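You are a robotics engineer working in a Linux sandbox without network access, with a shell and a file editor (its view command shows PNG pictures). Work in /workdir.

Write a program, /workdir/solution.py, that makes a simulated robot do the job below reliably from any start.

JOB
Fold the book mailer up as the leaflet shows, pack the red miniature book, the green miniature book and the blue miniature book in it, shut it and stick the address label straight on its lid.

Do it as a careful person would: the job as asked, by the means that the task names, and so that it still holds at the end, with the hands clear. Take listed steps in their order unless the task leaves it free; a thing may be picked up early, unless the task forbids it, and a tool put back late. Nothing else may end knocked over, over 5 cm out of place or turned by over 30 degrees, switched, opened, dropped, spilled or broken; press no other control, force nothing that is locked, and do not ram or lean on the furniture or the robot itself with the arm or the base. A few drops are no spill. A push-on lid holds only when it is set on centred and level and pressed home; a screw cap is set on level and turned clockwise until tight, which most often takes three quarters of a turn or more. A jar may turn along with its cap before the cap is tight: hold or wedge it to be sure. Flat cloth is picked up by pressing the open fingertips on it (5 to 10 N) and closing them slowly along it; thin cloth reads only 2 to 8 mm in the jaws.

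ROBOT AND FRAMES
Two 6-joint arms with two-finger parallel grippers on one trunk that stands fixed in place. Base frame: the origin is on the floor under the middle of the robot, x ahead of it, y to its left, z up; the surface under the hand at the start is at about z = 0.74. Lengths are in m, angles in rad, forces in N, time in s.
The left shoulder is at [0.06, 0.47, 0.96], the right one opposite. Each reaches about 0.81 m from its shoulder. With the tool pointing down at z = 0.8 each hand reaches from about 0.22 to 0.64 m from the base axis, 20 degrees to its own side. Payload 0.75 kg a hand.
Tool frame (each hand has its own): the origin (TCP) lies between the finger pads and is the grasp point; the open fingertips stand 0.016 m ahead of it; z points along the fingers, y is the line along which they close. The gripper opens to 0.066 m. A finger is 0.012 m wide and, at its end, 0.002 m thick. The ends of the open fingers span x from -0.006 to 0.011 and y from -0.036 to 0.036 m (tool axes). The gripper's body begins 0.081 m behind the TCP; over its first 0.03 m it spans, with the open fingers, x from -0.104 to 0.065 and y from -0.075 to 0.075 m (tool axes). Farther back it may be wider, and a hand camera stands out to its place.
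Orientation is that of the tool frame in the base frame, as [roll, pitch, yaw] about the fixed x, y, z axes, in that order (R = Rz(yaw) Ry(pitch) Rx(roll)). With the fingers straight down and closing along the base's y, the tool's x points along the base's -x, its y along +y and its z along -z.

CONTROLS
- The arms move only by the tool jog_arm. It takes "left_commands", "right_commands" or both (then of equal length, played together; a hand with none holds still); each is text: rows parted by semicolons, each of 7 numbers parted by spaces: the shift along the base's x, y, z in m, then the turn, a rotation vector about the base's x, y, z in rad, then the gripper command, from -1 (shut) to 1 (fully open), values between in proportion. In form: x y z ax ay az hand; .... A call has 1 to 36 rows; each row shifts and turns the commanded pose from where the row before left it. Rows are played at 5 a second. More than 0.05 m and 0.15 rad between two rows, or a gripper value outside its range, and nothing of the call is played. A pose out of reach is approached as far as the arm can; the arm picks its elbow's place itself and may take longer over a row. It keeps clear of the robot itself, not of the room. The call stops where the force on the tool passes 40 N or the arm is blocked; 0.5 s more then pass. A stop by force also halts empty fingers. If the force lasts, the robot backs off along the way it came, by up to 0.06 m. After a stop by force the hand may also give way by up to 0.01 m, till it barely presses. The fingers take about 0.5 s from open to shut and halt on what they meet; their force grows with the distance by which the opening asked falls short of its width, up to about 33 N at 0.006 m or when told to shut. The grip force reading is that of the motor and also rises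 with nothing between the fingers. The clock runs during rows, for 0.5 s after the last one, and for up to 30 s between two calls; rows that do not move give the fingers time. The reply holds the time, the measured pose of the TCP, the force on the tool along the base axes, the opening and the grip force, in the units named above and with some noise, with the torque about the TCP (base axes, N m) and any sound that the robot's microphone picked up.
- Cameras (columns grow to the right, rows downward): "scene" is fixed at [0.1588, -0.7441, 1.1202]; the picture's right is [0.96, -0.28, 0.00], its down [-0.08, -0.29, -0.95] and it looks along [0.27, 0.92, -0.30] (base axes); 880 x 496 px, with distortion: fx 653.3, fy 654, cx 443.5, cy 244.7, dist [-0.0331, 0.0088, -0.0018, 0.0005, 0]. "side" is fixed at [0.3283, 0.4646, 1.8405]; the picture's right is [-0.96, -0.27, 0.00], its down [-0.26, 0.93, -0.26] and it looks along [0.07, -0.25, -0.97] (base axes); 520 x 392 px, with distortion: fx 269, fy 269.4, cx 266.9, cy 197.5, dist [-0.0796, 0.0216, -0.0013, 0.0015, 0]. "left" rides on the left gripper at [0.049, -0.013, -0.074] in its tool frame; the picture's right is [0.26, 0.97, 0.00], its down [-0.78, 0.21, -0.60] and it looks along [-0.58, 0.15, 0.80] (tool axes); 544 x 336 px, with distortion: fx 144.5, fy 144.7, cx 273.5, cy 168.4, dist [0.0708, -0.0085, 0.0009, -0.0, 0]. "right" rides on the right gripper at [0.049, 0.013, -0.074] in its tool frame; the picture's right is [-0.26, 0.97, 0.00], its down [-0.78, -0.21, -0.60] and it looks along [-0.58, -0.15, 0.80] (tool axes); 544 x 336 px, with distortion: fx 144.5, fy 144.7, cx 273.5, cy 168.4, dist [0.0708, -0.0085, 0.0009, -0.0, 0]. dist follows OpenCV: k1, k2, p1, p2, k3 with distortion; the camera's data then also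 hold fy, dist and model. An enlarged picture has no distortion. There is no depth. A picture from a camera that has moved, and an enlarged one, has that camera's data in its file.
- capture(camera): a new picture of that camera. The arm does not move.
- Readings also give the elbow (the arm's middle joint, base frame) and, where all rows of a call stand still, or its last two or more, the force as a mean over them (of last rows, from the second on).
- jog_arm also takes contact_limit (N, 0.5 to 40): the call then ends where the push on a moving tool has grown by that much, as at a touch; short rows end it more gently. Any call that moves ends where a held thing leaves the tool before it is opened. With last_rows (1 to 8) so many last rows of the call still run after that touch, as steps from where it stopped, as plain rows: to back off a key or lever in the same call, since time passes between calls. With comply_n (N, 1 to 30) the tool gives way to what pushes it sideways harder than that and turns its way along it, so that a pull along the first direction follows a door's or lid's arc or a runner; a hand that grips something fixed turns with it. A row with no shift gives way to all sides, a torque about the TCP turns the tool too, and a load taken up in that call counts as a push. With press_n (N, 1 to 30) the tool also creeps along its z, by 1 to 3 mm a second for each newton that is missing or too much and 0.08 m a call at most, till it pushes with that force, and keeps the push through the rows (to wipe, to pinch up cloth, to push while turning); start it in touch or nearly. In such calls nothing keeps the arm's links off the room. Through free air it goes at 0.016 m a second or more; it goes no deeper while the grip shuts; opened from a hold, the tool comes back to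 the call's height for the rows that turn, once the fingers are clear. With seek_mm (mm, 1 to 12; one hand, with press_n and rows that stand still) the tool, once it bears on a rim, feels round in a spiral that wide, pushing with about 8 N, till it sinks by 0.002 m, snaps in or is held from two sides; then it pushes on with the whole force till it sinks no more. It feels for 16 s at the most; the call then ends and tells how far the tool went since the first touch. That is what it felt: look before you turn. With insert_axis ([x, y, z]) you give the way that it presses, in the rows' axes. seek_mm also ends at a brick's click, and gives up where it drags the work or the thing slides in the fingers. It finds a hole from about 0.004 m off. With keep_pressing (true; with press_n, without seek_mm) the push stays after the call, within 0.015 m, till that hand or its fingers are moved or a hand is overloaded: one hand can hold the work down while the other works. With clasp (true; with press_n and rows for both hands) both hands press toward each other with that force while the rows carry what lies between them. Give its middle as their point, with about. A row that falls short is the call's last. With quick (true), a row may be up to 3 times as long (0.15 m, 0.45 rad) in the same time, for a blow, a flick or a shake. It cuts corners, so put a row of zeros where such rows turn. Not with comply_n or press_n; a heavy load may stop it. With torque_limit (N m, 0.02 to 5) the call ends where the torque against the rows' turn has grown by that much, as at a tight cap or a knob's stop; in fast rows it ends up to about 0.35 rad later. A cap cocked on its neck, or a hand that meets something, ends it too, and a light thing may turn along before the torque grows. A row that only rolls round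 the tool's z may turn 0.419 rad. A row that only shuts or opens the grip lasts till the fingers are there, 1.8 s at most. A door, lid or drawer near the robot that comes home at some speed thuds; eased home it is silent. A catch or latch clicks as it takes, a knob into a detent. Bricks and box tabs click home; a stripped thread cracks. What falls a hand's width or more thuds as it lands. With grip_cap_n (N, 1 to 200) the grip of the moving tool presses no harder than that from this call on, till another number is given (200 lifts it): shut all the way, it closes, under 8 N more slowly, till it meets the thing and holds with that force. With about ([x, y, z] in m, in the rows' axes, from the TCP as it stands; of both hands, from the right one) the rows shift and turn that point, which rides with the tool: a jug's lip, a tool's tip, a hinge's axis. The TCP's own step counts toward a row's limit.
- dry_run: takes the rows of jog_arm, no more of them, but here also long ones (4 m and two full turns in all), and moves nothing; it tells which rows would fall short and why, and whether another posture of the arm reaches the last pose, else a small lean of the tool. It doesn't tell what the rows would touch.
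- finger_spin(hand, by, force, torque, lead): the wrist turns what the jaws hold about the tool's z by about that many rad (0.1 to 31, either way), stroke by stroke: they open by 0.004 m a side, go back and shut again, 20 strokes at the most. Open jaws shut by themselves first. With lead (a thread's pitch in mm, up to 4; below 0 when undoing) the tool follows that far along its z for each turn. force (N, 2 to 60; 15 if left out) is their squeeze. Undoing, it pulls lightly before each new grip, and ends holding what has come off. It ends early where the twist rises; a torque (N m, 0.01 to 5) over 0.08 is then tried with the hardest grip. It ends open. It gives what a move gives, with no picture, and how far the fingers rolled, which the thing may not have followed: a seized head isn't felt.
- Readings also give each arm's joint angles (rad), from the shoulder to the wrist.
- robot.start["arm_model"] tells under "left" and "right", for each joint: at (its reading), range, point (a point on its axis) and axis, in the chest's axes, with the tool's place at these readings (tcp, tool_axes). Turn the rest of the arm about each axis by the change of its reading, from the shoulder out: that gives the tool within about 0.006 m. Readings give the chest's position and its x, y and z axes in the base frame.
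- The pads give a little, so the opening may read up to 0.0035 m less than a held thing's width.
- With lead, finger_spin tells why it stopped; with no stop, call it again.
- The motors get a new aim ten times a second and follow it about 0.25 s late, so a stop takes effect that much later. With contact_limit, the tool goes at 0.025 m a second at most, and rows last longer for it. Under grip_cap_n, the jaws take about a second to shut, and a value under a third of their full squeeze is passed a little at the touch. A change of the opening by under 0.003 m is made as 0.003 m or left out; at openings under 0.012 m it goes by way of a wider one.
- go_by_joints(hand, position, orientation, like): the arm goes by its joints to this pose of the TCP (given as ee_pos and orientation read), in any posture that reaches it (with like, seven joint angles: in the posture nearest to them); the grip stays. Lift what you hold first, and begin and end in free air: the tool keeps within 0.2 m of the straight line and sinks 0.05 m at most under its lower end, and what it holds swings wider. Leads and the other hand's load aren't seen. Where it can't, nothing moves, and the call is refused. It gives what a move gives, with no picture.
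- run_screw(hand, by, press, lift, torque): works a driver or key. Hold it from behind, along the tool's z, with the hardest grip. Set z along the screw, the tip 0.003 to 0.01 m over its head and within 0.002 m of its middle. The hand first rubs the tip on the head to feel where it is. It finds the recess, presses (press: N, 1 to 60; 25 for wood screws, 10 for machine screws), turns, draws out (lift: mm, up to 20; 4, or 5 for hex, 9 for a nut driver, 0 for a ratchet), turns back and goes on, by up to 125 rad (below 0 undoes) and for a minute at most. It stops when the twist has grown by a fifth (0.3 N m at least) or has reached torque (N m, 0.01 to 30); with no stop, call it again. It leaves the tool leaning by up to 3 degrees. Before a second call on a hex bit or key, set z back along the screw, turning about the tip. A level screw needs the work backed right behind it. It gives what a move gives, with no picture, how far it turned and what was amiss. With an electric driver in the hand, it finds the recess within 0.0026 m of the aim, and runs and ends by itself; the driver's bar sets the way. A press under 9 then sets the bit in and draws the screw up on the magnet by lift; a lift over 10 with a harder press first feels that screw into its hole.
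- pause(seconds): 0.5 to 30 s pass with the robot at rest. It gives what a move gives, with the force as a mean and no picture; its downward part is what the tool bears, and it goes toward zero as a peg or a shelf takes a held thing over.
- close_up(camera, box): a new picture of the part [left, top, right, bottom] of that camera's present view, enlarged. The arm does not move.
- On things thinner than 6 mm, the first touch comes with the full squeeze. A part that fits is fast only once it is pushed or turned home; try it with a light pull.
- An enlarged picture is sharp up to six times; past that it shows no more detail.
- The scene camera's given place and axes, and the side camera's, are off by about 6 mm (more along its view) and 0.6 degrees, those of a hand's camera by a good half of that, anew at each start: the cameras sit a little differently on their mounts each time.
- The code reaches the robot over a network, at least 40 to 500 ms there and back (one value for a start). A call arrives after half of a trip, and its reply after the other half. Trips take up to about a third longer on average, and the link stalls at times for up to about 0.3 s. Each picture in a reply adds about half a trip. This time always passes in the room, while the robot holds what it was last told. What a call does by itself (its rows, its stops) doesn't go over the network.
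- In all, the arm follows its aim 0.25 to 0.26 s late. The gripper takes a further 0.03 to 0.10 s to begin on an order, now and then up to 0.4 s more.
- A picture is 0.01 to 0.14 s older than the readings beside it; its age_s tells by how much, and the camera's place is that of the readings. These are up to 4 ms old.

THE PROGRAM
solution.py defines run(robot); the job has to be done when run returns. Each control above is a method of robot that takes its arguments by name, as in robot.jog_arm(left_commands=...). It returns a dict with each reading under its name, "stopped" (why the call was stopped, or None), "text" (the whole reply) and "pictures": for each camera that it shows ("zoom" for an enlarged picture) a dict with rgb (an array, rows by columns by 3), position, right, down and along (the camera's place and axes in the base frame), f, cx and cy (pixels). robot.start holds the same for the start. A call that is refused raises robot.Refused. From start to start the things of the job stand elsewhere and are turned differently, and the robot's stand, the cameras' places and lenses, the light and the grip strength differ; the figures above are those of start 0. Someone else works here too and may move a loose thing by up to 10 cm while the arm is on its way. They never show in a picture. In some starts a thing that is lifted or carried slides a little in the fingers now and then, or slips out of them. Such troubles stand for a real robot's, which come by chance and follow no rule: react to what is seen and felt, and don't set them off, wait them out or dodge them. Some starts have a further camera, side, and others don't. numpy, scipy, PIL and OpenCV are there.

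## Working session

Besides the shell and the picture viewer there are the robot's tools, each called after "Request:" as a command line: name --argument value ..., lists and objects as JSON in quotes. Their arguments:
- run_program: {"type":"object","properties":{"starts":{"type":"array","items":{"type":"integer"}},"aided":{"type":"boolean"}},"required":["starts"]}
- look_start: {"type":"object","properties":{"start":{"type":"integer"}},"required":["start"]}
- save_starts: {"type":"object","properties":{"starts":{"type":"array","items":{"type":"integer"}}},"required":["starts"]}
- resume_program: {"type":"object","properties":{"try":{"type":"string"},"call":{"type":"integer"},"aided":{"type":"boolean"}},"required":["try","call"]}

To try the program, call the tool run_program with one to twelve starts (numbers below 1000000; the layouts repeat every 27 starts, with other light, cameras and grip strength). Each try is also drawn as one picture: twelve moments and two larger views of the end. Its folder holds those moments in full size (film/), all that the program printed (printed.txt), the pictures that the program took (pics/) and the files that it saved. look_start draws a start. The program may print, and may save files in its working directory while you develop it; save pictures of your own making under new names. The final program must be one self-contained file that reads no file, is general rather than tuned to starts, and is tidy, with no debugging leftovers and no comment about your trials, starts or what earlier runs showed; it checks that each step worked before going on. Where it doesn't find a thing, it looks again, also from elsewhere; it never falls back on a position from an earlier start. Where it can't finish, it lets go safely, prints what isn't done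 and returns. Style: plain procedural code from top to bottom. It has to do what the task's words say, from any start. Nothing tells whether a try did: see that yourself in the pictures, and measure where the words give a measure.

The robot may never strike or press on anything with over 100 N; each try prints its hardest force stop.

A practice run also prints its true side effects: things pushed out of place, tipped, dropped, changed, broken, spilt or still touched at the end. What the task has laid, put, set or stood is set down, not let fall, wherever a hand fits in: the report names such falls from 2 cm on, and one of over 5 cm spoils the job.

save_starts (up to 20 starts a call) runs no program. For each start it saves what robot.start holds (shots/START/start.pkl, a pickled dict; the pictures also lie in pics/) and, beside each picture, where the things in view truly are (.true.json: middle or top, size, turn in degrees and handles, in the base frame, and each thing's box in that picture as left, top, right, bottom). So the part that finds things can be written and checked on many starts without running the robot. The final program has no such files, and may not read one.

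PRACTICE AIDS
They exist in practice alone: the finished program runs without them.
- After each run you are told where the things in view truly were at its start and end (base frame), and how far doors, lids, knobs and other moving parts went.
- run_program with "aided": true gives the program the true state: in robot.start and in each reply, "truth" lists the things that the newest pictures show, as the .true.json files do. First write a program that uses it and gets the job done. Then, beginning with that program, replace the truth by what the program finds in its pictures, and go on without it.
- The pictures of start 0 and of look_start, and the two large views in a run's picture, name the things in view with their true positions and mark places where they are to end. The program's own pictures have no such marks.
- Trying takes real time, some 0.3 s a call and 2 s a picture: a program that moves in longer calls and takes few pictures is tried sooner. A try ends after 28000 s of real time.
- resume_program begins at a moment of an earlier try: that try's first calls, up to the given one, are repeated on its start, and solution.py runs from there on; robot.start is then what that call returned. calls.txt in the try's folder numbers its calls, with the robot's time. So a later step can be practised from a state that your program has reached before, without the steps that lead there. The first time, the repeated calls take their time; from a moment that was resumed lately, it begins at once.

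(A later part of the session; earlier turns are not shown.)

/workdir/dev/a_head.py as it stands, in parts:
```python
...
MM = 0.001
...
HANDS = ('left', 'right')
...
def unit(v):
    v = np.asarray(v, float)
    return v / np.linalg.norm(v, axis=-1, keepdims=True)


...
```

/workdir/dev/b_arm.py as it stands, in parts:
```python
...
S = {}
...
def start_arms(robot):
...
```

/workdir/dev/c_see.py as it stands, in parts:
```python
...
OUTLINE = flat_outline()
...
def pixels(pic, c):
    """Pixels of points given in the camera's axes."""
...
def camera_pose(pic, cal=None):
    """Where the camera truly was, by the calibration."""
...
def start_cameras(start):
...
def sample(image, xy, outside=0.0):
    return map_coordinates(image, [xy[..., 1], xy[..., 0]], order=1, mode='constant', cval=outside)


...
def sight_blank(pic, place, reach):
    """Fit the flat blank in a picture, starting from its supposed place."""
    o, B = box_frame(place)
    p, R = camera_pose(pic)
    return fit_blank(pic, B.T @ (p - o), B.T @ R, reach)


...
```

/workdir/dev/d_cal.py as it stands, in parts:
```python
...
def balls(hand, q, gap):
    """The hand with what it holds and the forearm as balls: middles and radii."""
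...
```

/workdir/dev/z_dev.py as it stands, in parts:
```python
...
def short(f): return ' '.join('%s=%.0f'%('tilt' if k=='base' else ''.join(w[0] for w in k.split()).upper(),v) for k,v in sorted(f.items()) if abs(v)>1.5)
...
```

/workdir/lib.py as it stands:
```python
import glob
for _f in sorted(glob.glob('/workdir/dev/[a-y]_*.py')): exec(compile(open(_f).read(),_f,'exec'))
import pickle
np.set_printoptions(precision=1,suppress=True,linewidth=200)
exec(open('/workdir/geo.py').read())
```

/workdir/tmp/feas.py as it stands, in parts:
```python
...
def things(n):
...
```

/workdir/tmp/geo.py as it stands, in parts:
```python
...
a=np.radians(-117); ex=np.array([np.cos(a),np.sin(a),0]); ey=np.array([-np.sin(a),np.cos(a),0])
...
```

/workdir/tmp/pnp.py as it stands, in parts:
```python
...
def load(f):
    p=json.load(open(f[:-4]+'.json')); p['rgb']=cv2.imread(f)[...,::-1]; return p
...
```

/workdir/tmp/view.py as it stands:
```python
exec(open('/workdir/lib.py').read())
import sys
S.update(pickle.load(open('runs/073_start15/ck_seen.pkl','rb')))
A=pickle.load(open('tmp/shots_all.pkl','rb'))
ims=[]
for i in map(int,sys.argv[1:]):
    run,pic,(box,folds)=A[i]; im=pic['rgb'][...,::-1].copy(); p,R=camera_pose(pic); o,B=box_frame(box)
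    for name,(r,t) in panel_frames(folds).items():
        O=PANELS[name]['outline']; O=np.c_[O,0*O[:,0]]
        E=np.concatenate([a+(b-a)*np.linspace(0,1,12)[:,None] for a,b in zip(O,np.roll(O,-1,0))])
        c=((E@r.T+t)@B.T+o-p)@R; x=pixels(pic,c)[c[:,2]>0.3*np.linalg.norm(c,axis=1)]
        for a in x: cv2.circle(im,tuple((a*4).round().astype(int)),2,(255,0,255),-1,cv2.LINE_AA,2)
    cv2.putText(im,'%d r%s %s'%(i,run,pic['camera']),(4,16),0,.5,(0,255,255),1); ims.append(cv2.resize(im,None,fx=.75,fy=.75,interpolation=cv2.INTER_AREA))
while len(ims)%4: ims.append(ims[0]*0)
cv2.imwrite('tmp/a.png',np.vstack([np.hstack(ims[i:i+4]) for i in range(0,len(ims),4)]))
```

View /workdir/tmp/a.png

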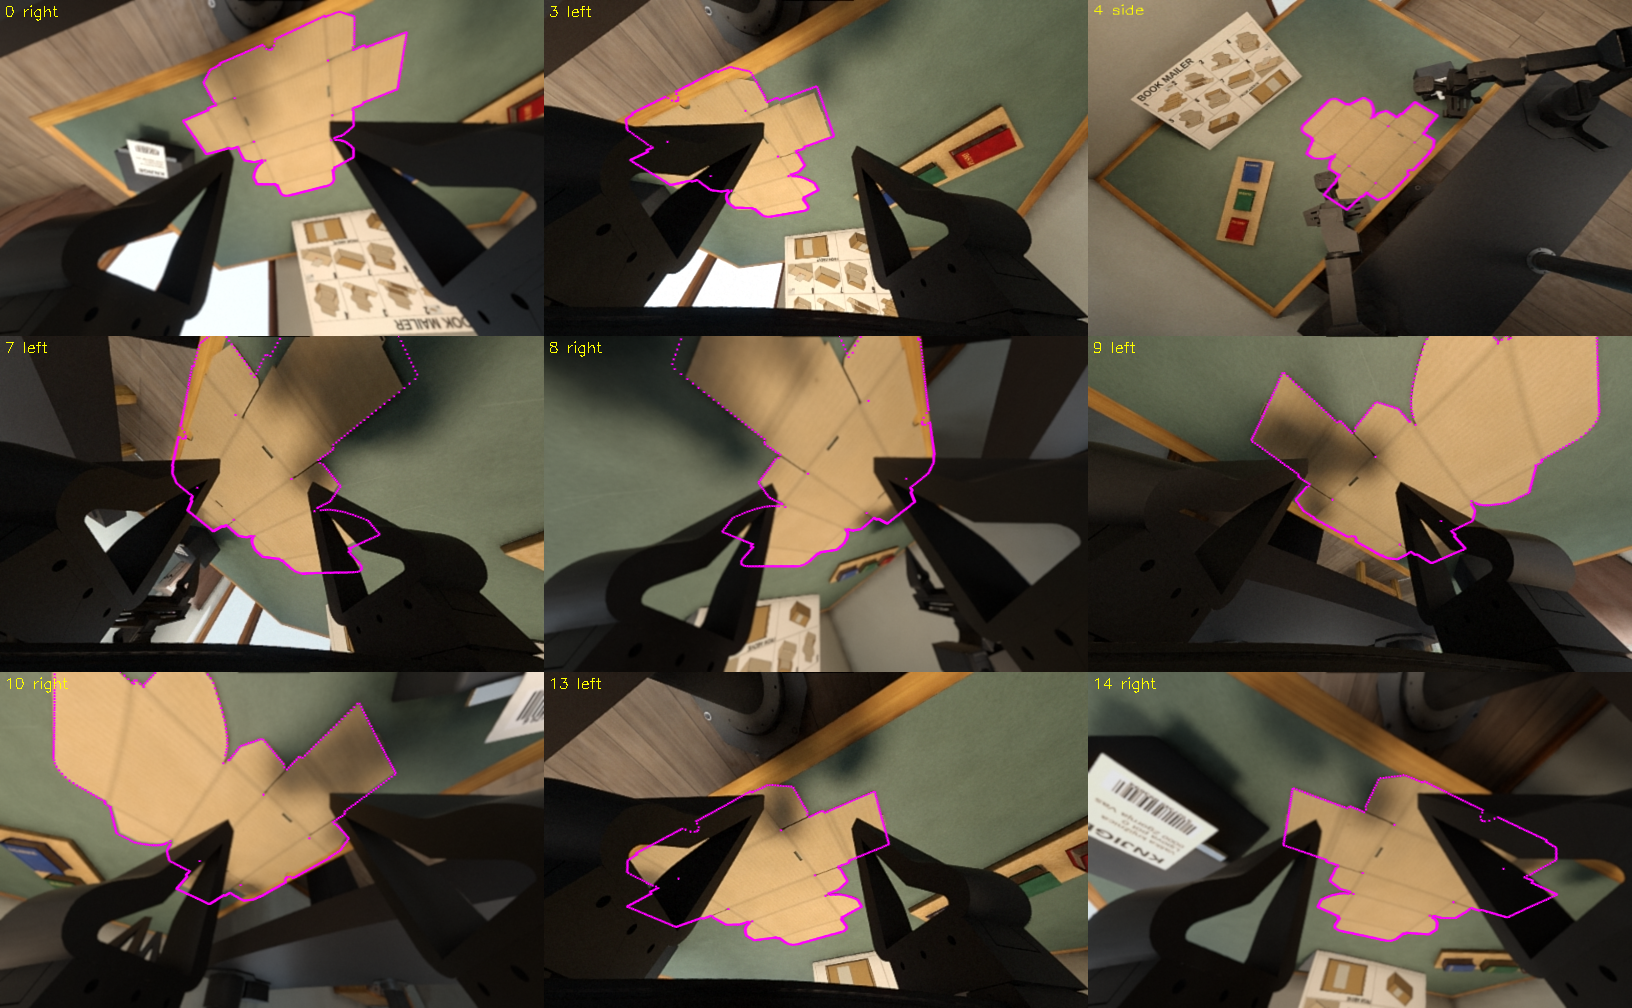

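```bash
cd /workdir && cat tmp/gather.py; python3 - <<'E'
exec(open('/workdir/lib.py').read()); exec(open('dev/z_dev.py').read())
A=pickle.load(open('tmp/shots_all.pkl','rb'))
for i,(run,pic,(box,folds)) in enumerate(A): print(i,run,pic['camera'][0],(box*[1000,1000,57.3]).round(),short(folds))
E
```

```text
exec(open('/workdir/lib.py').read())
import glob
A=[]
for f in sorted(glob.glob('runs/*/shots.pkl')):
    L=pickle.load(open(f,'rb'))
    for pic,st in L:
        if isinstance(st,tuple): A.append((f[5:8],pic,st))
    print(f[5:16],len(L),end='; ')
pickle.dump(A,open('tmp/shots_all.pkl','wb')); print(len(A))
0 025 l [379.  47. -91.] 
1 025 l [374.  45. -92.] LW=10
2 026 r [339.  36. -91.] 
3 026 r [331.  39. -89.] RW=10
4 026 r [331.  39. -89.] B=30 RW=28
5 026 r [331.  39. -89.] B=104 L=5 RW=12
6 026 l [ 308.   39. -107.] B=52 L=-3 RW=11
7 026 r [ 308.   39. -107.] B=52 L=-3 RW=11
8 026 s [ 308.   39. -107.] B=52 L=-3 RW=11
9 027 r [338.  37. -91.] 
10 027 r [340.  34. -91.] B=70 RW=6
11 027 l [341.  34. -91.] B=28 RW=9
12 027 r [341.  34. -91.] B=28 RW=9
13 027 l [397.  37. -91.] B=28 RW=9
14 027 r [397.  37. -91.] B=28 RW=9
15 027 r [397.  37. -91.] B=27 RW=9
16 027 r [401.  39. -91.] B=27 F=45 RW=9
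17 027 l [401.  39. -91.] B=27 RW=9
18 027 r [401.  39. -91.] B=27 RW=9
19 030 r [416.  31. -92.] B=27 tilt=27
20 030 r [427.  29. -89.] B=26 F=6 RO=4
21 030 r [430.  30. -88.] B=27 F=6 RW=9
22 031 r [339.  36. -91.] 
23 031 r [340.  36. -91.] B=70 RW=9
24 031 r [408.  33. -91.] B=35 tilt=35 RW=10
25 031 r [411.  31. -89.] B=34 F=25 RW=10
26 031 r [412.  31. -89.] B=120 F=40 RW=10
27 032 r [412.  31. -89.] B=100 F=39 RW=10
28 032 r [410.  32. -89.] B=120 F=36 LO=2 L=3 RW=10
29 032 r [408.  31. -90.] B=140 tilt=2 F=40 L=2 RO=2 RT=2 RW=-8
30 032 r [409.  31. -89.] B=155 F=40 RBE=-2 RT=3 RW=-19
31 032 r [409.  31. -89.] B=171 F=40 LBE=-11 L=8 RBE=-11 RT=3 RW=-36
32 032 r [409.  31. -89.] B=88 F=33 LBE=-29 L=28 RBE=-29 RT=3 RW=-48
33 032 r [ 502.   36. -166.] B=162 F=33 LBE=-34 L=-34 RBE=-74 RI=-3 RO=3 RT=-3 RW=-30
34 033 l [419.  33. -94.] B=34 F=138 RW=10
35 033 l [ 426.   31. -100.] B=34 F=75 RW=10
36 034 l [424.  39. -92.] B=34 tilt=3 F=145 RW=10
37 034 l [ 442.   41. -100.] B=32 tilt=12 F=78 LO=2 RO=3 RW=10
38 034 r [ 443.   39. -102.] B=140 F=13 L=2 RW=10
39 034 r [ 440.   39. -102.] B=72 F=12 LBE=-20 L=18 RBE=-20 RW=-42
40 035 l [425.  39. -93.] B=34 F=15 RW=10
41 035 l [426.  39. -93.] B=34 F=145 RW=10
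42 035 l [426.  38. -94.] B=34 F=78 LFE=-33 RFE=-33 RW=10
43 035 r [426.  38. -94.] B=34 F=83 LFE=-13 RFE=-13 RW=10
44 036 r [426.  38. -94.] B=140 F=83 LFE=-13 RFE=-13 RW=10
45 036 r [424.  38. -94.] B=72 F=80 LBE=-31 LFE=-13 RBE=-31 RFE=-13 RW=-49
46 037 l [430.  34. -96.] B=65 F=90 LBE=90 LFE=90 LI=118 LO=90 LT=61 LW=36 L=-3 RBE=-12 RFE=-9 RW=-17
47 037 l [429.  35. -96.] B=68 F=90 LBE=66 LFE=90 LI=67 LO=48 LT=40 LW=36 L=-2 RBE=-12 RFE=-9 RW=-17
48 038 l [429.  35. -96.] B=66 F=90 LBE=90 LFE=90 LI=114 LO=90 LT=62 LW=36 RBE=-13 RFE=-9 RW=-17
49 038 r [423.  38. -99.] B=69 F=87 LBE=90 LFE=90 LI=119 LO=90 LT=58 LW=36 L=5 RBE=-13 RFE=-9 RW=-8
50 038 r [ 406.   36. -108.] B=70 F=87 LBE=90 LFE=90 LI=120 LO=90 LT=58 LW=36 L=4 RBE=-13 RFE=-9 RW=-11
51 038 r [ 387.   38. -117.] B=70 F=87 LBE=90 LFE=90 LI=120 LO=90 LT=59 LW=36 L=7 RBE=-13 RFE=-9 RW=-12
52 038 r [ 373.   37. -123.] B=70 F=87 LBE=90 LFE=90 LI=120 LO=90 LT=58 LW=36 L=16 RBE=-13 RFE=-9 RW=-12
53 038 l [ 372.   37. -123.] B=70 F=87 LBE=90 LFE=90 LI=120 LO=90 LT=58 LW=36 L=16 RBE=-13 RFE=-9 RW=-12
54 038 l [ 390.   43. -100.] B=81 tilt=42 F=81 LBE=89 LFE=89 LI=107 LO=89 LT=52 LW=36 L=16 RBE=-13 RFE=-10 RW=-12
55 039 r [429.  52. -95.] B=88 F=84 LBE=63 LFE=93 LW=36 RFE=-10 RW=-23
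56 039 l [430.  51. -96.] B=89 F=83 LBE=62 LFE=91 LI=5 LO=9 LT=26 LW=36 RFE=-10 RW=-23
57 040 r [421.  38. -95.] B=91 F=76 LBE=-14 LFE=-13 L=2 RBE=-4 RFE=-13 RW=-11
58 040 l [419.  35. -95.] B=90 F=75 LBE=87 LFE=25 RBE=-6 RFE=-13 RW=-8
59 041 r [444.  25. -99.] B=90 F=83 LBE=-14 LFE=43 RBE=-8 RFE=-9 RW=-10
60 042 l [426.  37. -97.] B=91 F=83 LBE=101 LFE=90 RBE=-9 RFE=-13 RW=-13
61 043 l [426.  36. -96.] B=81 F=90 LBE=89 LFE=90 LI=98 LO=89 LT=63 RBE=-14 RFE=-13 RW=-17
62 046 l [426.  36. -96.] B=81 F=90 LBE=89 LFE=90 LI=96 LO=89 LT=66 RBE=-14 RFE=-13 RW=-17
63 050 l [421.  36. -96.] B=91 F=90 LBE=90 LFE=90 LI=100 LO=90 LT=80 RBE=-7 RFE=-13 RW=-18
64 060 r [369. 169. -89.] B=90 tilt=13 F=90 LBE=90 LFE=90 LI=89 LO=90 LT=90 RBE=101 RFE=101 RO=10 RW=-14
65 065 l [ 256. -131.  -48.] B=90 tilt=90 F=90 LBE=90 LFE=90 LI=89 LO=90 LT=94 LW=-7 L=37 RBE=90 RFE=90 RI=85 RO=90 RT=94 RW=-14
66 066 l [376.  69. -90.] B=90 F=90 LBE=90 LFE=90 LI=89 LO=90 LT=90 RBE=90 RFE=90 RI=85 RO=89 RT=95 RW=-14
67 066 l [376.  69. -90.] B=90 F=90 LBE=90 LFE=90 LI=89 LO=90 LT=90 RBE=90 RFE=90 RI=85 RO=90 RT=95 RW=-14
68 066 l [376.  67. -90.] B=90 F=90 LBE=90 LFE=90 LI=89 LO=89 LT=90 RBE=90 RFE=90 RI=85 RO=90 RT=95 RW=-14
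69 067 l [373.  77. -90.] B=90 F=90 LBE=90 LFE=90 LI=89 LO=90 LT=90 RBE=90 RFE=90 RI=85 RO=90 RT=95 RW=-14
70 067 l [373.  77. -90.] B=90 F=90 LBE=90 LFE=90 LI=89 LO=90 LT=90 RBE=90 RFE=90 RI=85 RO=90 RT=95 RW=-14
71 067 l [373.  77. -90.] B=90 F=90 LBE=90 LFE=90 LI=89 LO=90 LT=90 RBE=90 RFE=90 RI=85 RO=90 RT=95 RW=-14
72 068 l [336.  71. -70.] B=91 F=91 LBE=90 LFE=90 LI=89 LO=90 LT=90 RBE=90 RFE=90 RI=85 RO=90 RT=94 RW=-14
73 068 r [303.  77. -61.] B=90 F=90 LBE=90 LFE=90 LI=86 LO=90 LT=94 RBE=90 RFE=90 RI=85 RO=90 RT=94 RW=104 T=10
74 068 l [275.  63. -57.] B=91 F=90 LBE=90 LFE=90 LI=86 LO=90 LT=95 LW=-4 L=45 RBE=90 RFE=90 RI=85 RO=90 RT=94 RW=103 T=-25
75 069 l [376.  81. -87.] B=90 F=91 LBE=90 LFE=90 LI=89 LO=90 LT=90 LW=88 RBE=90 RFE=90 RI=85 RO=89 RT=94 RW=-14
76 069 r [376.  86. -87.] B=90 F=91 LBE=90 LFE=90 LI=89 LO=89 LT=90 LW=88 RBE=90 RFE=90 RI=85 RO=90 RT=94 RW=89 T=9
77 069 l [332.  85. -76.] B=91 F=90 LBE=90 LFE=90 LI=89 LO=90 LT=90 LW=89 L=44 RBE=90 RFE=90 RI=85 RO=90 RT=94 RW=89 T=-23
78 071 r [379.  77. -88.] B=90 F=90 LBE=90 LFE=90 LI=89 LO=90 LT=90 LW=82 RBE=90 RFE=90 RI=85 RO=90 RT=94 RW=89
79 071 l [377.  78. -87.] B=91 F=91 LBE=90 LFE=90 LI=89 LO=90 LT=95 LW=89 L=50 RBE=90 RFE=90 RI=85 RO=90 RT=94 RW=89 T=64
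80 072 l [383.  77. -89.] B=91 F=89 LBE=90 LFE=90 LI=89 LO=89 LT=90 LW=89 L=91 RBE=91 RFE=90 RI=85 RO=90 RT=94 RW=89 T=88
```

```bash
cd /workdir && python3 tmp/view.py 0 4 8 14 20 28 36 44 52 58 62 66 70 74 78 80
```

```text
Traceback (most recent call last):
  File "/workdir/tmp/view.py", line 15, in <module>
    cv2.imwrite('tmp/a.png',np.vstack([np.hstack(ims[i:i+4]) for i in range(0,len(ims),4)]))
                                       ~~~~~~~~~^^^^^^^^^^^^
ValueError: all the input array dimensions except for the concatenation axis must match exactly, but along dimension 0, the array at index 0 has size 252 and the array at index 2 has size 372
```

View /workdir/tmp/a.png

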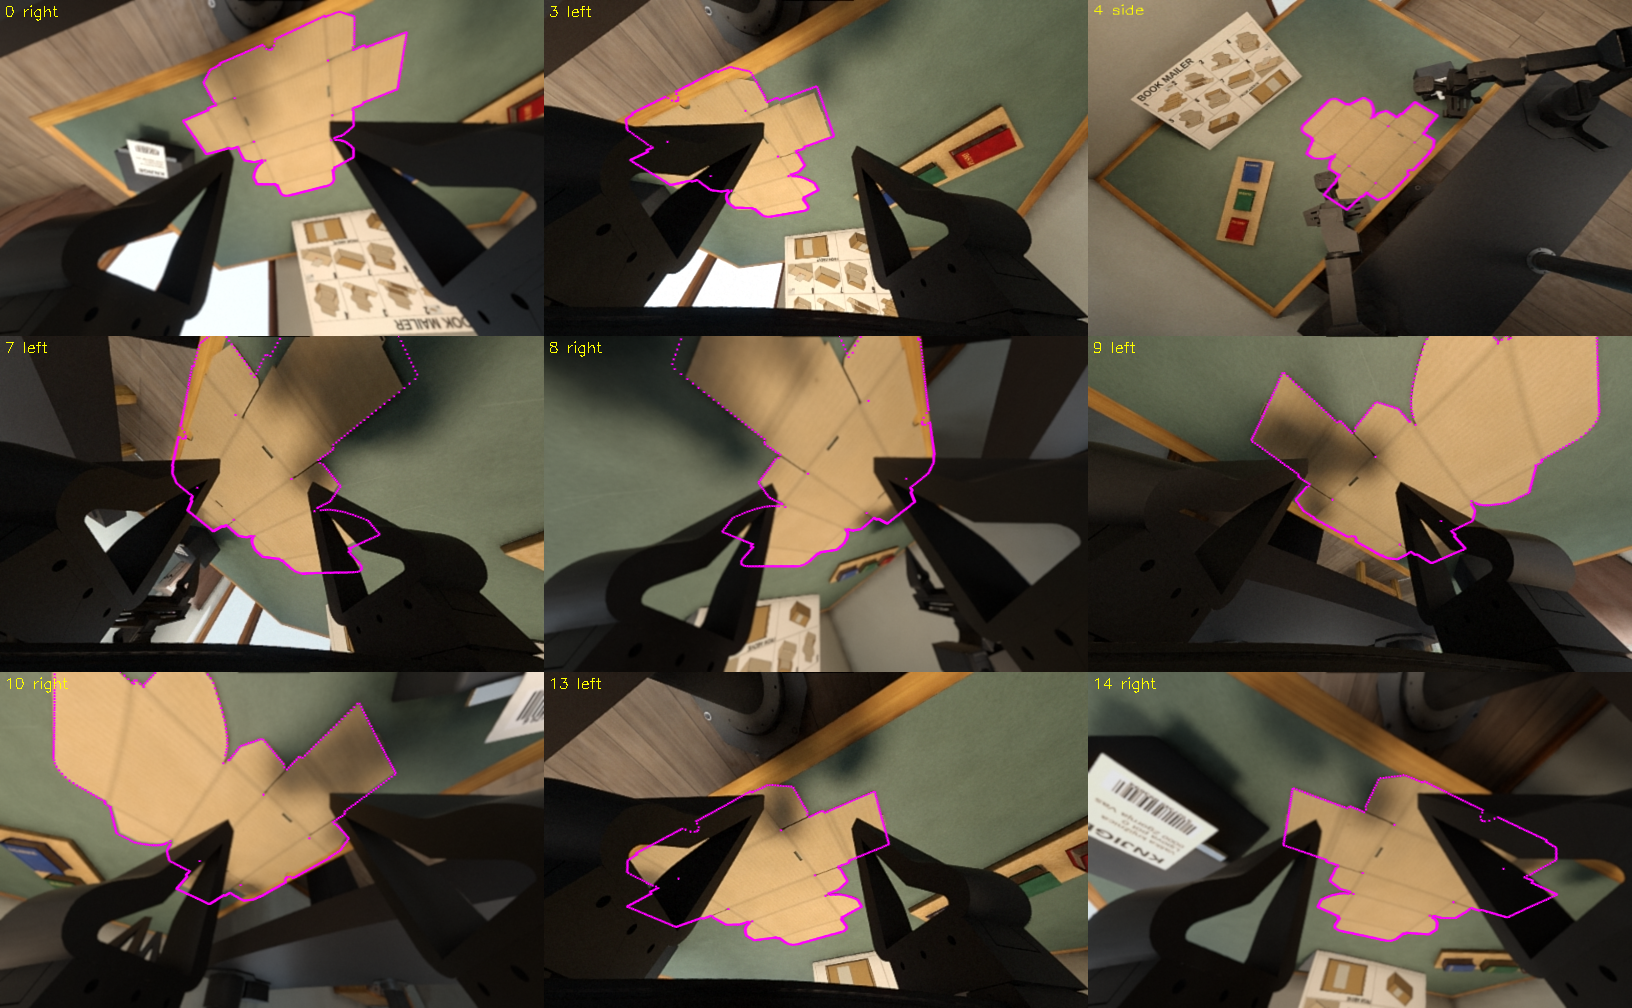

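```bash
cd /workdir && cat > tmp/col.py <<'E'
exec(open('/workdir/lib.py').read())
import json
np.set_printoptions(precision=2)
for n in range(27):
    st=pickle.load(open('shots/%d/start.pkl'%n,'rb'))
    class Rb: start=st
    start_arms(Rb); start_cameras(st); pics=st['pictures']
    T=[t for f in glob.glob('shots/%d/pics/*.true.json'%n) for t in json.load(open(f))['things'] if t['name']=='book mailer'][0]
    box=np.r_[T['centre'][:2],np.radians(T['yaw'])]; S['box']=box
    out=[]
    for name in ('right','scene'):
        pic=pics[name]; s=sight_blank(pic,box,7.5); rgb=cv2.GaussianBlur(pic['rgb'].astype('f4'),(0,0),1)
        v=[]
        for d in (-8,10):
            c=(OUTLINE[0]+d*MM*OUTLINE[1]-s['p'])@s['R']; x=pixels(pic,c)
            col=np.stack([sample(rgb[...,k],x) for k in range(3)],1); col=col[col.max(1)>45]
            w=(col[:,0]-col[:,1])/(col[:,0]+col[:,1]); b=(col[:,1]-col[:,2])/(col[:,1]+col[:,2])
            v.append('%3d %5.2f %5.2f'%(np.median(col[:,1]),np.median(w),np.median(b)))
        out.append(' / '.join(v))
    print('%2d'%n,' || '.join(out),list(pics)[3:])
E
python3 tmp/col.py
```

```text
 0 150  0.11  0.18 / 113 -0.01  0.12 || 154  0.11  0.18 / 106 -0.00  0.11 ['side']
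 1 162  0.11  0.16 / 126 -0.01  0.09 || 164  0.11  0.16 / 118 -0.00  0.08 ['side']
 2 137  0.13  0.21 / 109  0.00  0.14 || 155  0.11  0.20 / 107 -0.01  0.13 ['side']
 3 152  0.11  0.19 / 110 -0.02  0.12 || 146  0.12  0.20 / 102 -0.01  0.13 ['side']
 4 172  0.10  0.19 / 129  0.00  0.13 || 173  0.11  0.19 / 127 -0.01  0.13 ['side']
 5 141  0.13  0.20 / 108  0.00  0.13 || 155  0.12  0.20 / 110 -0.00  0.14 ['side']
 6 141  0.10  0.19 / 105 -0.02  0.12 || 152  0.11  0.18 / 110 -0.01  0.11 ['side']
 7 141  0.11  0.20 / 106 -0.01  0.13 || 121  0.14  0.21 /  84  0.04  0.16 ['side']
 8 154  0.13  0.18 / 114  0.01  0.12 || 153  0.12  0.18 / 106  0.00  0.12 ['side']
 9 129  0.03  0.14 / 107 -0.10  0.07 || 125  0.13  0.20 /  89 -0.00  0.14 ['side']
10 151  0.12  0.18 / 110 -0.00  0.11 || 111  0.12  0.19 /  77  0.00  0.13 ['side']
11 139  0.11  0.20 /  99 -0.00  0.14 || 183  0.10  0.19 / 130 -0.01  0.13 ['side']
12 129  0.11  0.19 /  95 -0.02  0.11 || 179  0.11  0.18 / 121 -0.01  0.12 ['side']
13 145  0.11  0.19 / 107 -0.01  0.12 || 149  0.12  0.19 / 101 -0.01  0.13 ['side']
14 142  0.12  0.18 / 107 -0.00  0.10 || 153  0.08  0.16 / 106 -0.02  0.09 ['side']
15 160  0.11  0.18 / 121 -0.00  0.12 || 179  0.11  0.19 / 133 -0.00  0.13 ['side']
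16 152  0.13  0.21 / 106  0.00  0.14 || 145  0.14  0.21 / 102  0.01  0.14 ['side']
17 172  0.11  0.18 / 124 -0.00  0.11 || 164  0.13  0.19 / 118  0.03  0.13 ['side']
18 146  0.12  0.20 / 105  0.01  0.14 || 147  0.13  0.21 / 104  0.01  0.14 ['side']
19 110  0.12  0.22 /  81 -0.01  0.14 || 116  0.14  0.24 /  78  0.00  0.16 ['side']
20 142  0.12  0.21 / 102 -0.00  0.13 || 158  0.11  0.20 / 109  0.01  0.15 ['side']
21 160  0.11  0.19 / 134 -0.00  0.13 || 140  0.11  0.20 /  98  0.02  0.16 ['side']
22 185  0.10  0.16 / 136 -0.02  0.10 || 162  0.12  0.18 / 120  0.00  0.12 ['side']
23 176  0.11  0.19 / 129 -0.02  0.11 || 164  0.11  0.17 / 117 -0.02  0.10 ['side']
24 150  0.10  0.16 / 111 -0.02  0.08 || 139  0.13  0.22 /  96  0.00  0.16 ['side']
25 155  0.13  0.21 / 119  0.01  0.14 || 157  0.11  0.20 / 109  0.01  0.15 ['side']
26 154  0.12  0.20 / 112 -0.00  0.13 || 164  0.11  0.20 / 116 -0.01  0.13 ['side']
```

```bash
cd /workdir && cat > tmp/col2.py <<'E'
exec(open('/workdir/lib.py').read())
ims=[]
for n,i in ((4,13),(7,0),(9,0),(12,14),(21,9),(1,7)):
    d=pickle.load(open('runs/077_start%d/things.pkl'%n,'rb')); pic=d['sights'][i]['pic']
    rgb=cv2.GaussianBlur(pic['rgb'].astype('f4'),(0,0),0.7)
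    w=(rgb[...,0]-rgb[...,1])/(rgb[...,0]+rgb[...,1]+10); b=(rgb[...,1]-rgb[...,2])/(rgb[...,1]+rgb[...,2]+10)
    cm=lambda x,lo,hi: cv2.applyColorMap(np.clip((x-lo)/(hi-lo)*255,0,255).astype('u1'),cv2.COLORMAP_TURBO)
    ims.append(np.hstack([pic['rgb'][...,::-1],cm(w,-.15,.25),cm(b,-.05,.4)]))
cv2.imwrite('tmp/a.png',cv2.resize(np.vstack(ims),None,fx=.7,fy=.7,interpolation=cv2.INTER_AREA))
E
python3 tmp/col2.py
```

```text
(no output)
```

View /workdir/tmp/a.png

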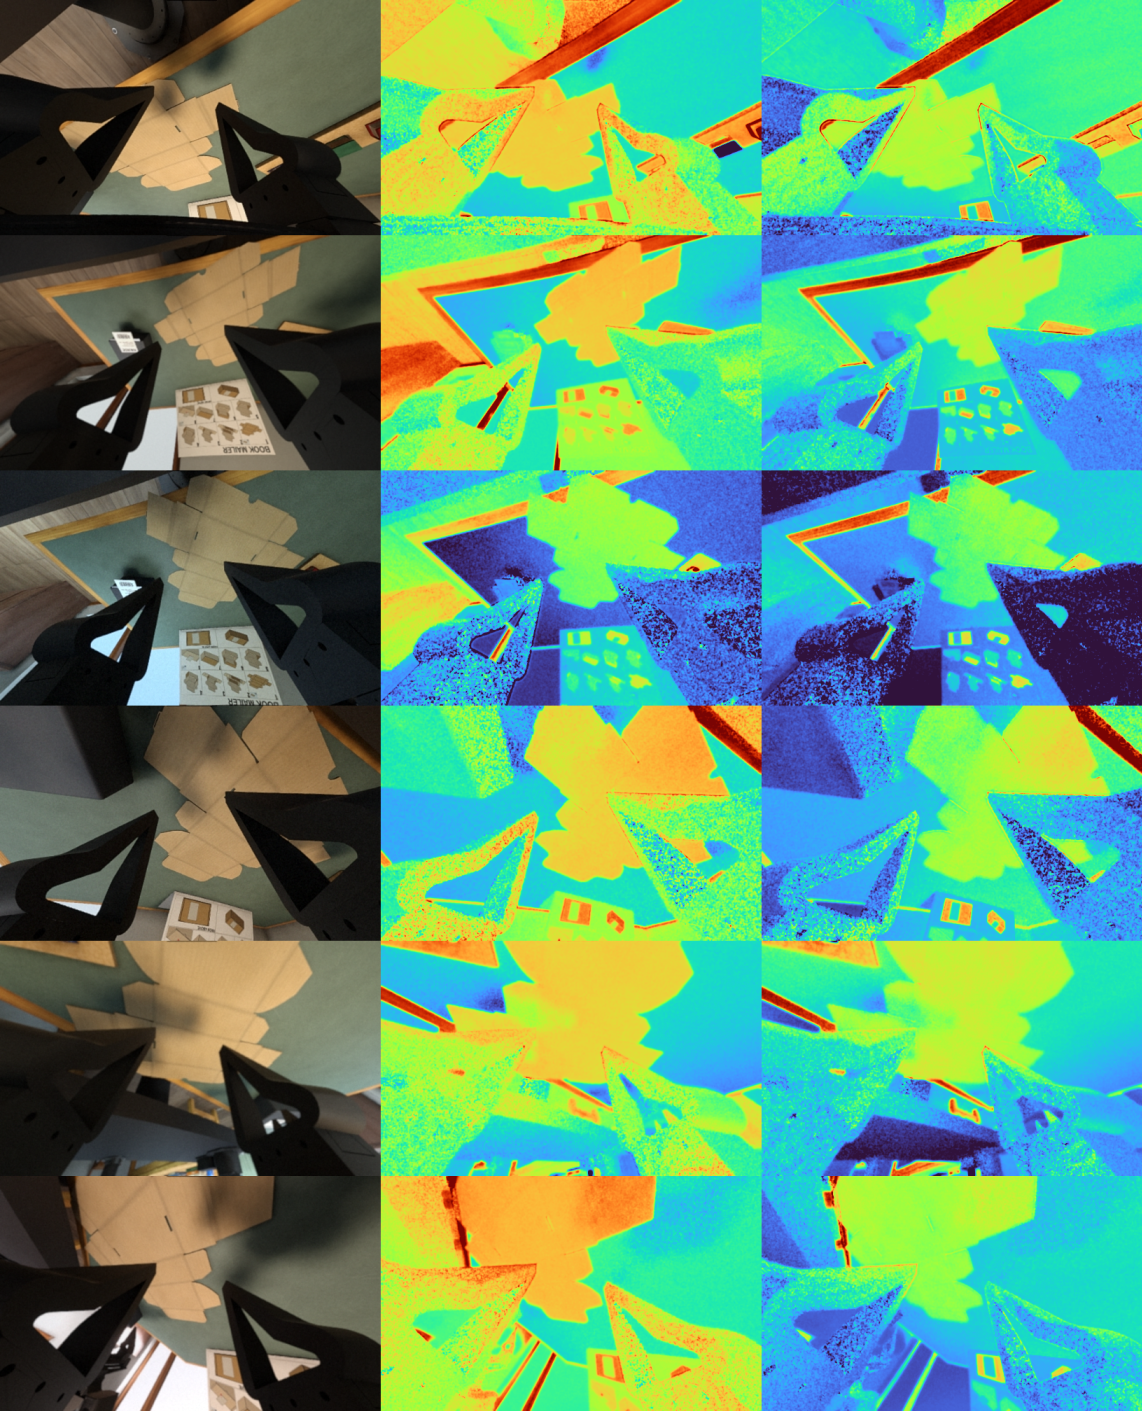

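```bash
cd /workdir
cat > tmp/th.py <<'E'
exec(open('/workdir/lib.py').read()); import sys
ims=[]
for n in (1,7,9,21):
    d=pickle.load(open('runs/077_start%d/things.pkl'%n,'rb')); D=d['D']
    lab=[p for p,_ in D[3:] if p['camera']=='right']; bk=[p for p,_ in D[3:] if p['camera']=='left']
    ims.append(np.hstack([p['rgb'][...,::-1] for p in (D[0][0],lab[0],D[1][0],D[2][0],bk[1])]))
cv2.imwrite('tmp/a.png',cv2.resize(np.vstack(ims),None,fx=.7,fy=.7,interpolation=cv2.INTER_AREA))
A=pickle.load(open('tmp/shots_all.pkl','rb')); print({k:v for k,v in A[8][1].items() if k!='rgb'})
E
python3 tmp/th.py; ls runs/073_start15/pics; cat runs/073_start15/pics/*scene.json | head -40 | tr -d '\n '; echo; for f in runs/073_start15/pics/*zoom*.json; do cat $f | tr -d '\n '; echo; done | head -3; ls runs/*/pics/*zoom*.json | wc -l
```

```text
{'position': array([ 0.2, -0.8,  1.2]), 'right': array([ 0.9, -0.3,  0. ]), 'down': array([-0.1, -0.4, -0.9]), 'along': array([ 0.3,  0.9, -0.4]), 'f': 620.4, 'cx': 443.5, 'cy': 244.7, 'fy': 621.0, 'dist': array([-0.,  0., -0.,  0.,  0.]), 'model': 'radial', 'age_s': 0.098, 'camera': 'scene'}
506_left.json
506_left.png
507_scene.json
507_scene.png
508_zoom.json
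508_zoom.png
509_zoom.json
509_zoom.png
510_zoom.json
510_zoom.png
515_right.json
515_right.png
517_right.json
517_right.png
{"position":[0.2334,-0.7667,1.23],"right":[0.9468,-0.3218,0.0],"down":[-0.1311,-0.3859,-0.9132],"along":[0.2939,0.8646,-0.4075],"f":620.4,"cx":443.5,"cy":244.7,"fy":621.0,"dist":[-0.0331,0.0088,-0.0018,0.0005,0],"model":"radial","age_s":0.102}
{"position":[0.2334,-0.7667,1.23],"right":[0.9468,-0.3218,0.0],"down":[-0.1311,-0.3859,-0.9132],"along":[0.2939,0.8646,-0.4075],"f":3177.5,"cx":587.1,"cy":-591.6,"age_s":0.101}
{"position":[0.2334,-0.7667,1.23],"right":[0.9468,-0.3218,0.0],"down":[-0.1311,-0.3859,-0.9132],"along":[0.2939,0.8646,-0.4075],"f":3159.6,"cx":-849.7,"cy":76.2,"age_s":0.114}
{"position":[0.2334,-0.7667,1.23],"right":[0.9468,-0.3218,0.0],"down":[-0.1311,-0.3859,-0.9132],"along":[0.2939,0.8646,-0.4075],"f":3135.4,"cx":-1200.1,"cy":229.1,"age_s":0.103}
668
```

View /workdir/tmp/a.png

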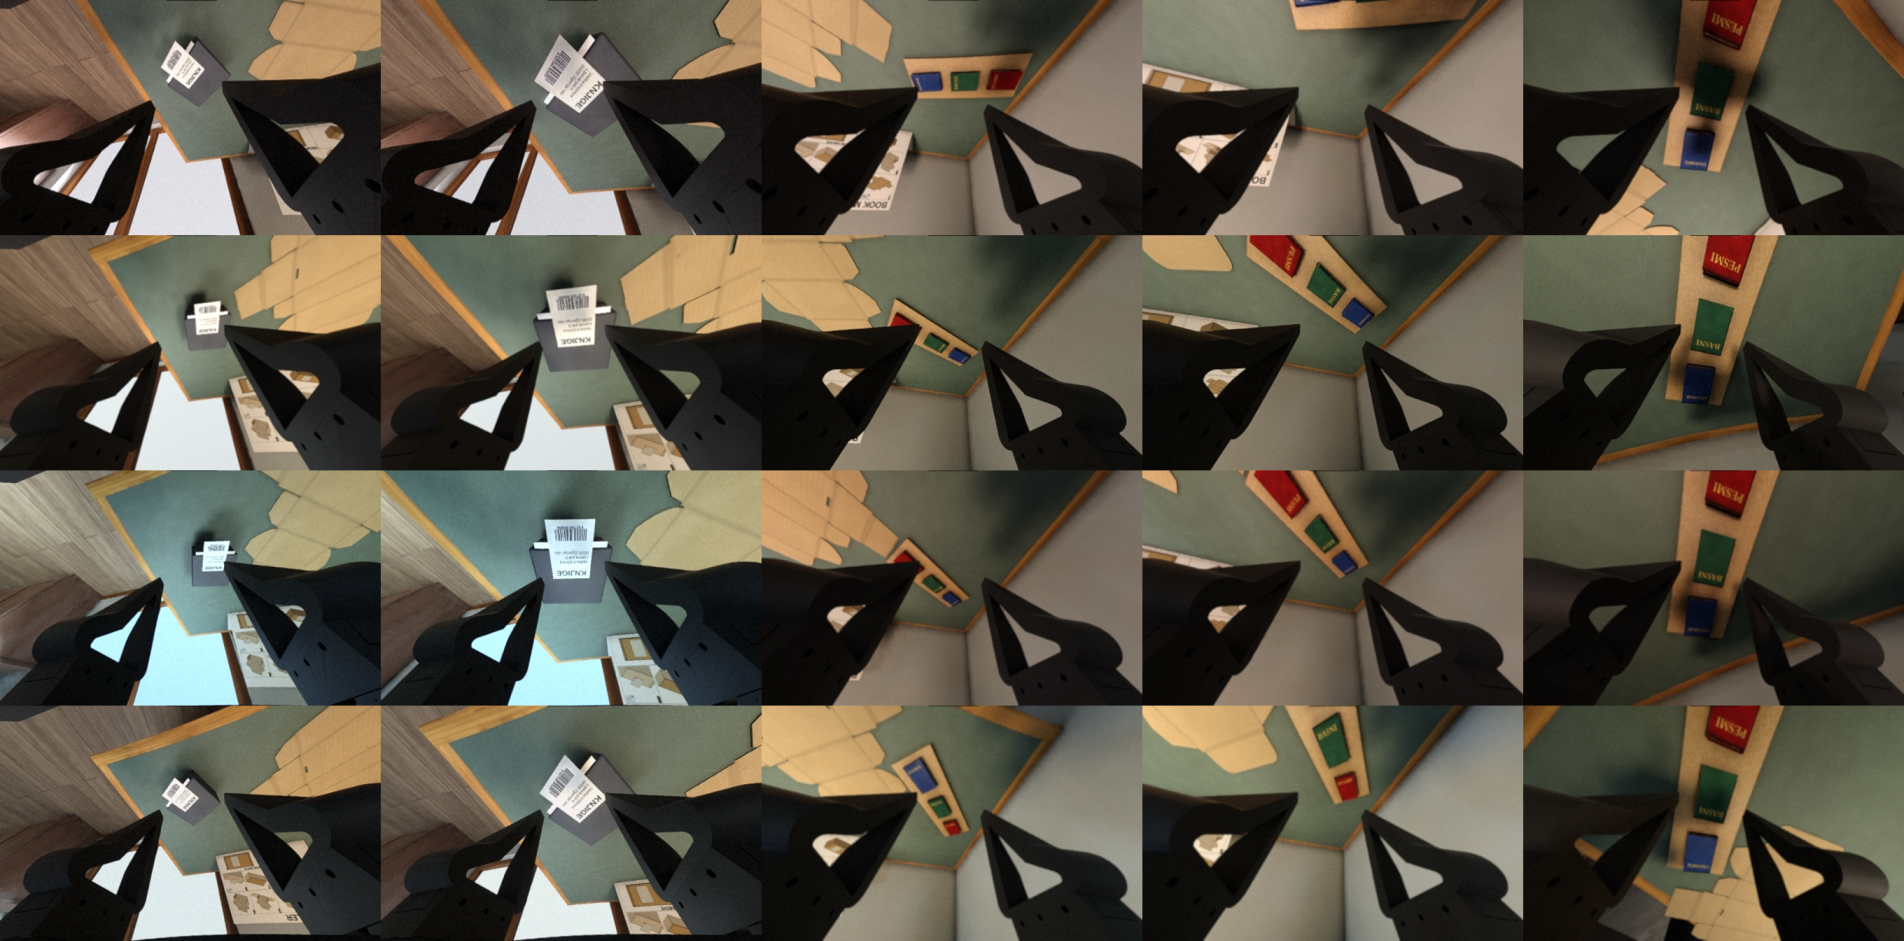

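```bash
cd /workdir && cat > tmp/col3.py <<'E'
exec(open('/workdir/lib.py').read())
np.set_printoptions(precision=3)
def ratios(rgb): return np.stack([(rgb[...,0]-rgb[...,1])/(rgb[...,0]+rgb[...,1]+10),(rgb[...,1]-rgb[...,2])/(rgb[...,1]+rgb[...,2]+10),rgb[...,1]],-1)
C=[];T=[]
for n in (1,7,9,12,21):
    d=pickle.load(open('runs/077_start%d/things.pkl'%n,'rb'))
    for cam in HANDS:
        c_,t_=[],[]
        for s in d['sights']:
            pic=s['pic']
            if pic['camera']!=cam: continue
            r=ratios(cv2.GaussianBlur(pic['rgb'].astype('f4'),(0,0),1))
            for dd,L in ((-8,c_),(10,t_)):
                k=OUTLINE[0][:,1]>-.06
                c=(OUTLINE[0][k]+dd*MM*OUTLINE[1][k]-s['p'])@s['R']; c=c[c[:,2]>.4*np.linalg.norm(c,axis=1)]; x=pixels(pic,c)
                v=np.stack([sample(r[...,j],x) for j in range(3)],1); L.append(v[v[:,2]>42])
        print(n,cam,'table per pic',np.array([np.median(t[:,0]) for t in t_]),'card',np.array([np.median(t[:,0]) for t in c_]))
        m=np.median(np.concatenate(t_),0)*[1,1,0]; C.append(np.concatenate(c_)-m); T.append(np.concatenate(t_)-m)
C=np.concatenate(C);T=np.concatenate(T)
for k in (0,.2,.4,.6,.8):
    c=C[:,0]-k*C[:,1]; t=T[:,0]-k*T[:,1]
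    print(k,np.percentile(c,[2,10,50,90]),np.percentile(t,[10,50,90,98]))
print(np.percentile(C[:,1],[2,10,50,90,98]),np.percentile(T[:,1],[2,10,50,90,98]))
for lo,hi in ((42,60),(60,90),(90,130),(130,255)):
    print(lo,np.percentile(C[(C[:,2]>lo)&(C[:,2]<hi),0],[5,50,95]),np.percentile(T[(T[:,2]>lo)&(T[:,2]<hi),0],[5,50,95]))
E
python3 tmp/col3.py
```

```text
1 left table per pic [ 0.005  0.014  0.006 -0.004  0.003 -0.001] card [0.111 0.106 0.113 0.112 0.113 0.11 ]
1 right table per pic [-0.008 -0.006 -0.003 -0.008 -0.012 -0.008 -0.011] card [0.103 0.104 0.103 0.103 0.105 0.103 0.103]
7 left table per pic [-0.009 -0.014 -0.014 -0.023 -0.009 -0.012] card [0.104 0.101 0.099 0.106 0.097 0.102]
7 right table per pic [-0.01  -0.004  0.004 -0.002 -0.017 -0.013 -0.011] card [0.098 0.098 0.101 0.102 0.105 0.098 0.099]
9 left table per pic [0.019 0.021 0.018 0.01  0.023 0.018] card [0.127 0.117 0.128 0.129 0.124 0.122]
9 right table per pic [-0.09  -0.095 -0.087 -0.094 -0.097 -0.09  -0.093] card [0.024 0.021 0.027 0.027 0.028 0.02  0.024]
12 left table per pic [ 0.015  0.012  0.009 -0.004  0.011  0.01 ] card [0.126 0.116 0.127 0.124 0.124 0.123]
12 right table per pic [-0.018 -0.017 -0.019 -0.018 -0.021 -0.012 -0.019] card [0.102 0.093 0.096 0.097 0.1   0.093 0.095]
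21 left table per pic [-0.01  -0.011 -0.019 -0.028 -0.004 -0.012] card [0.088 0.086 0.086 0.093 0.086 0.085]
21 right table per pic [-0.     0.003  0.029  0.011 -0.007  0.009  0.003] card [0.101 0.101 0.1   0.1   0.109 0.103 0.098]
0 [0.076 0.091 0.111 0.127] [-0.017  0.     0.08   0.158]
0.2 [0.07  0.081 0.098 0.11 ] [-0.015  0.001  0.071  0.133]
0.4 [0.063 0.072 0.085 0.094] [-0.013  0.003  0.062  0.106]
0.6 [0.055 0.061 0.071 0.08 ] [-0.012  0.005  0.051  0.08 ]
0.8 [0.044 0.048 0.058 0.067] [-0.012  0.005  0.038  0.065]
[0.025 0.043 0.063 0.089 0.104] [-0.045 -0.028  0.     0.045  0.142]
42 [0.055 0.121 0.142] [-0.055  0.     0.183]
60 [0.075 0.117 0.142] [-0.042 -0.004  0.177]
90 [0.085 0.122 0.14 ] [-0.018 -0.     0.089]
130 [0.085 0.109 0.124] [-0.017  0.006  0.111]
```

```bash
cd /workdir && cat > tmp/msk.py <<'E'
exec(open('/workdir/lib.py').read())
S.update(pickle.load(open('runs/073_start15/ck_seen.pkl','rb')))
A=pickle.load(open('tmp/shots_all.pkl','rb'))
ims=[]
for i,gap in ((66,.061),(78,.03),(57,0.004),(43,.05)):
    pic=A[i][1]; h=pic['camera']; H,W=pic['rgb'].shape[:2]
    x=np.stack(np.meshgrid(np.arange(W),np.arange(H)),-1).astype('f4').reshape(-1,1,2)
    K=np.array([[pic['f'],0,pic['cx']],[0,pic['fy'],pic['cy']],[0,0,1]])
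    r=cv2.undistortPoints(x,K,np.array(pic['dist']))[:,0]; r=unit(np.c_[r,np.ones(len(r))])
    p,R=camera_pose(pic); m,rad=balls(h,pic['q'],gap); c=(m[:10]-p)@R
    t=r@c.T; hit=((c*c).sum(1)-t*t<rad[:10]**2)&(t>0)
    im=np.clip(pic['rgb'][...,::-1].astype(float)**.6*9,0,255).astype('u1')
    cs,_=cv2.findContours(hit.any(1).reshape(H,W).astype('u1'),cv2.RETR_LIST,cv2.CHAIN_APPROX_NONE); cv2.drawContours(im,cs,-1,(255,0,255),1); ims.append(im)
cv2.imwrite('tmp/a.png',np.vstack([np.hstack(ims[:2]),np.hstack(ims[2:])]))
E
python3 tmp/msk.py
```

```text
(no output)
```

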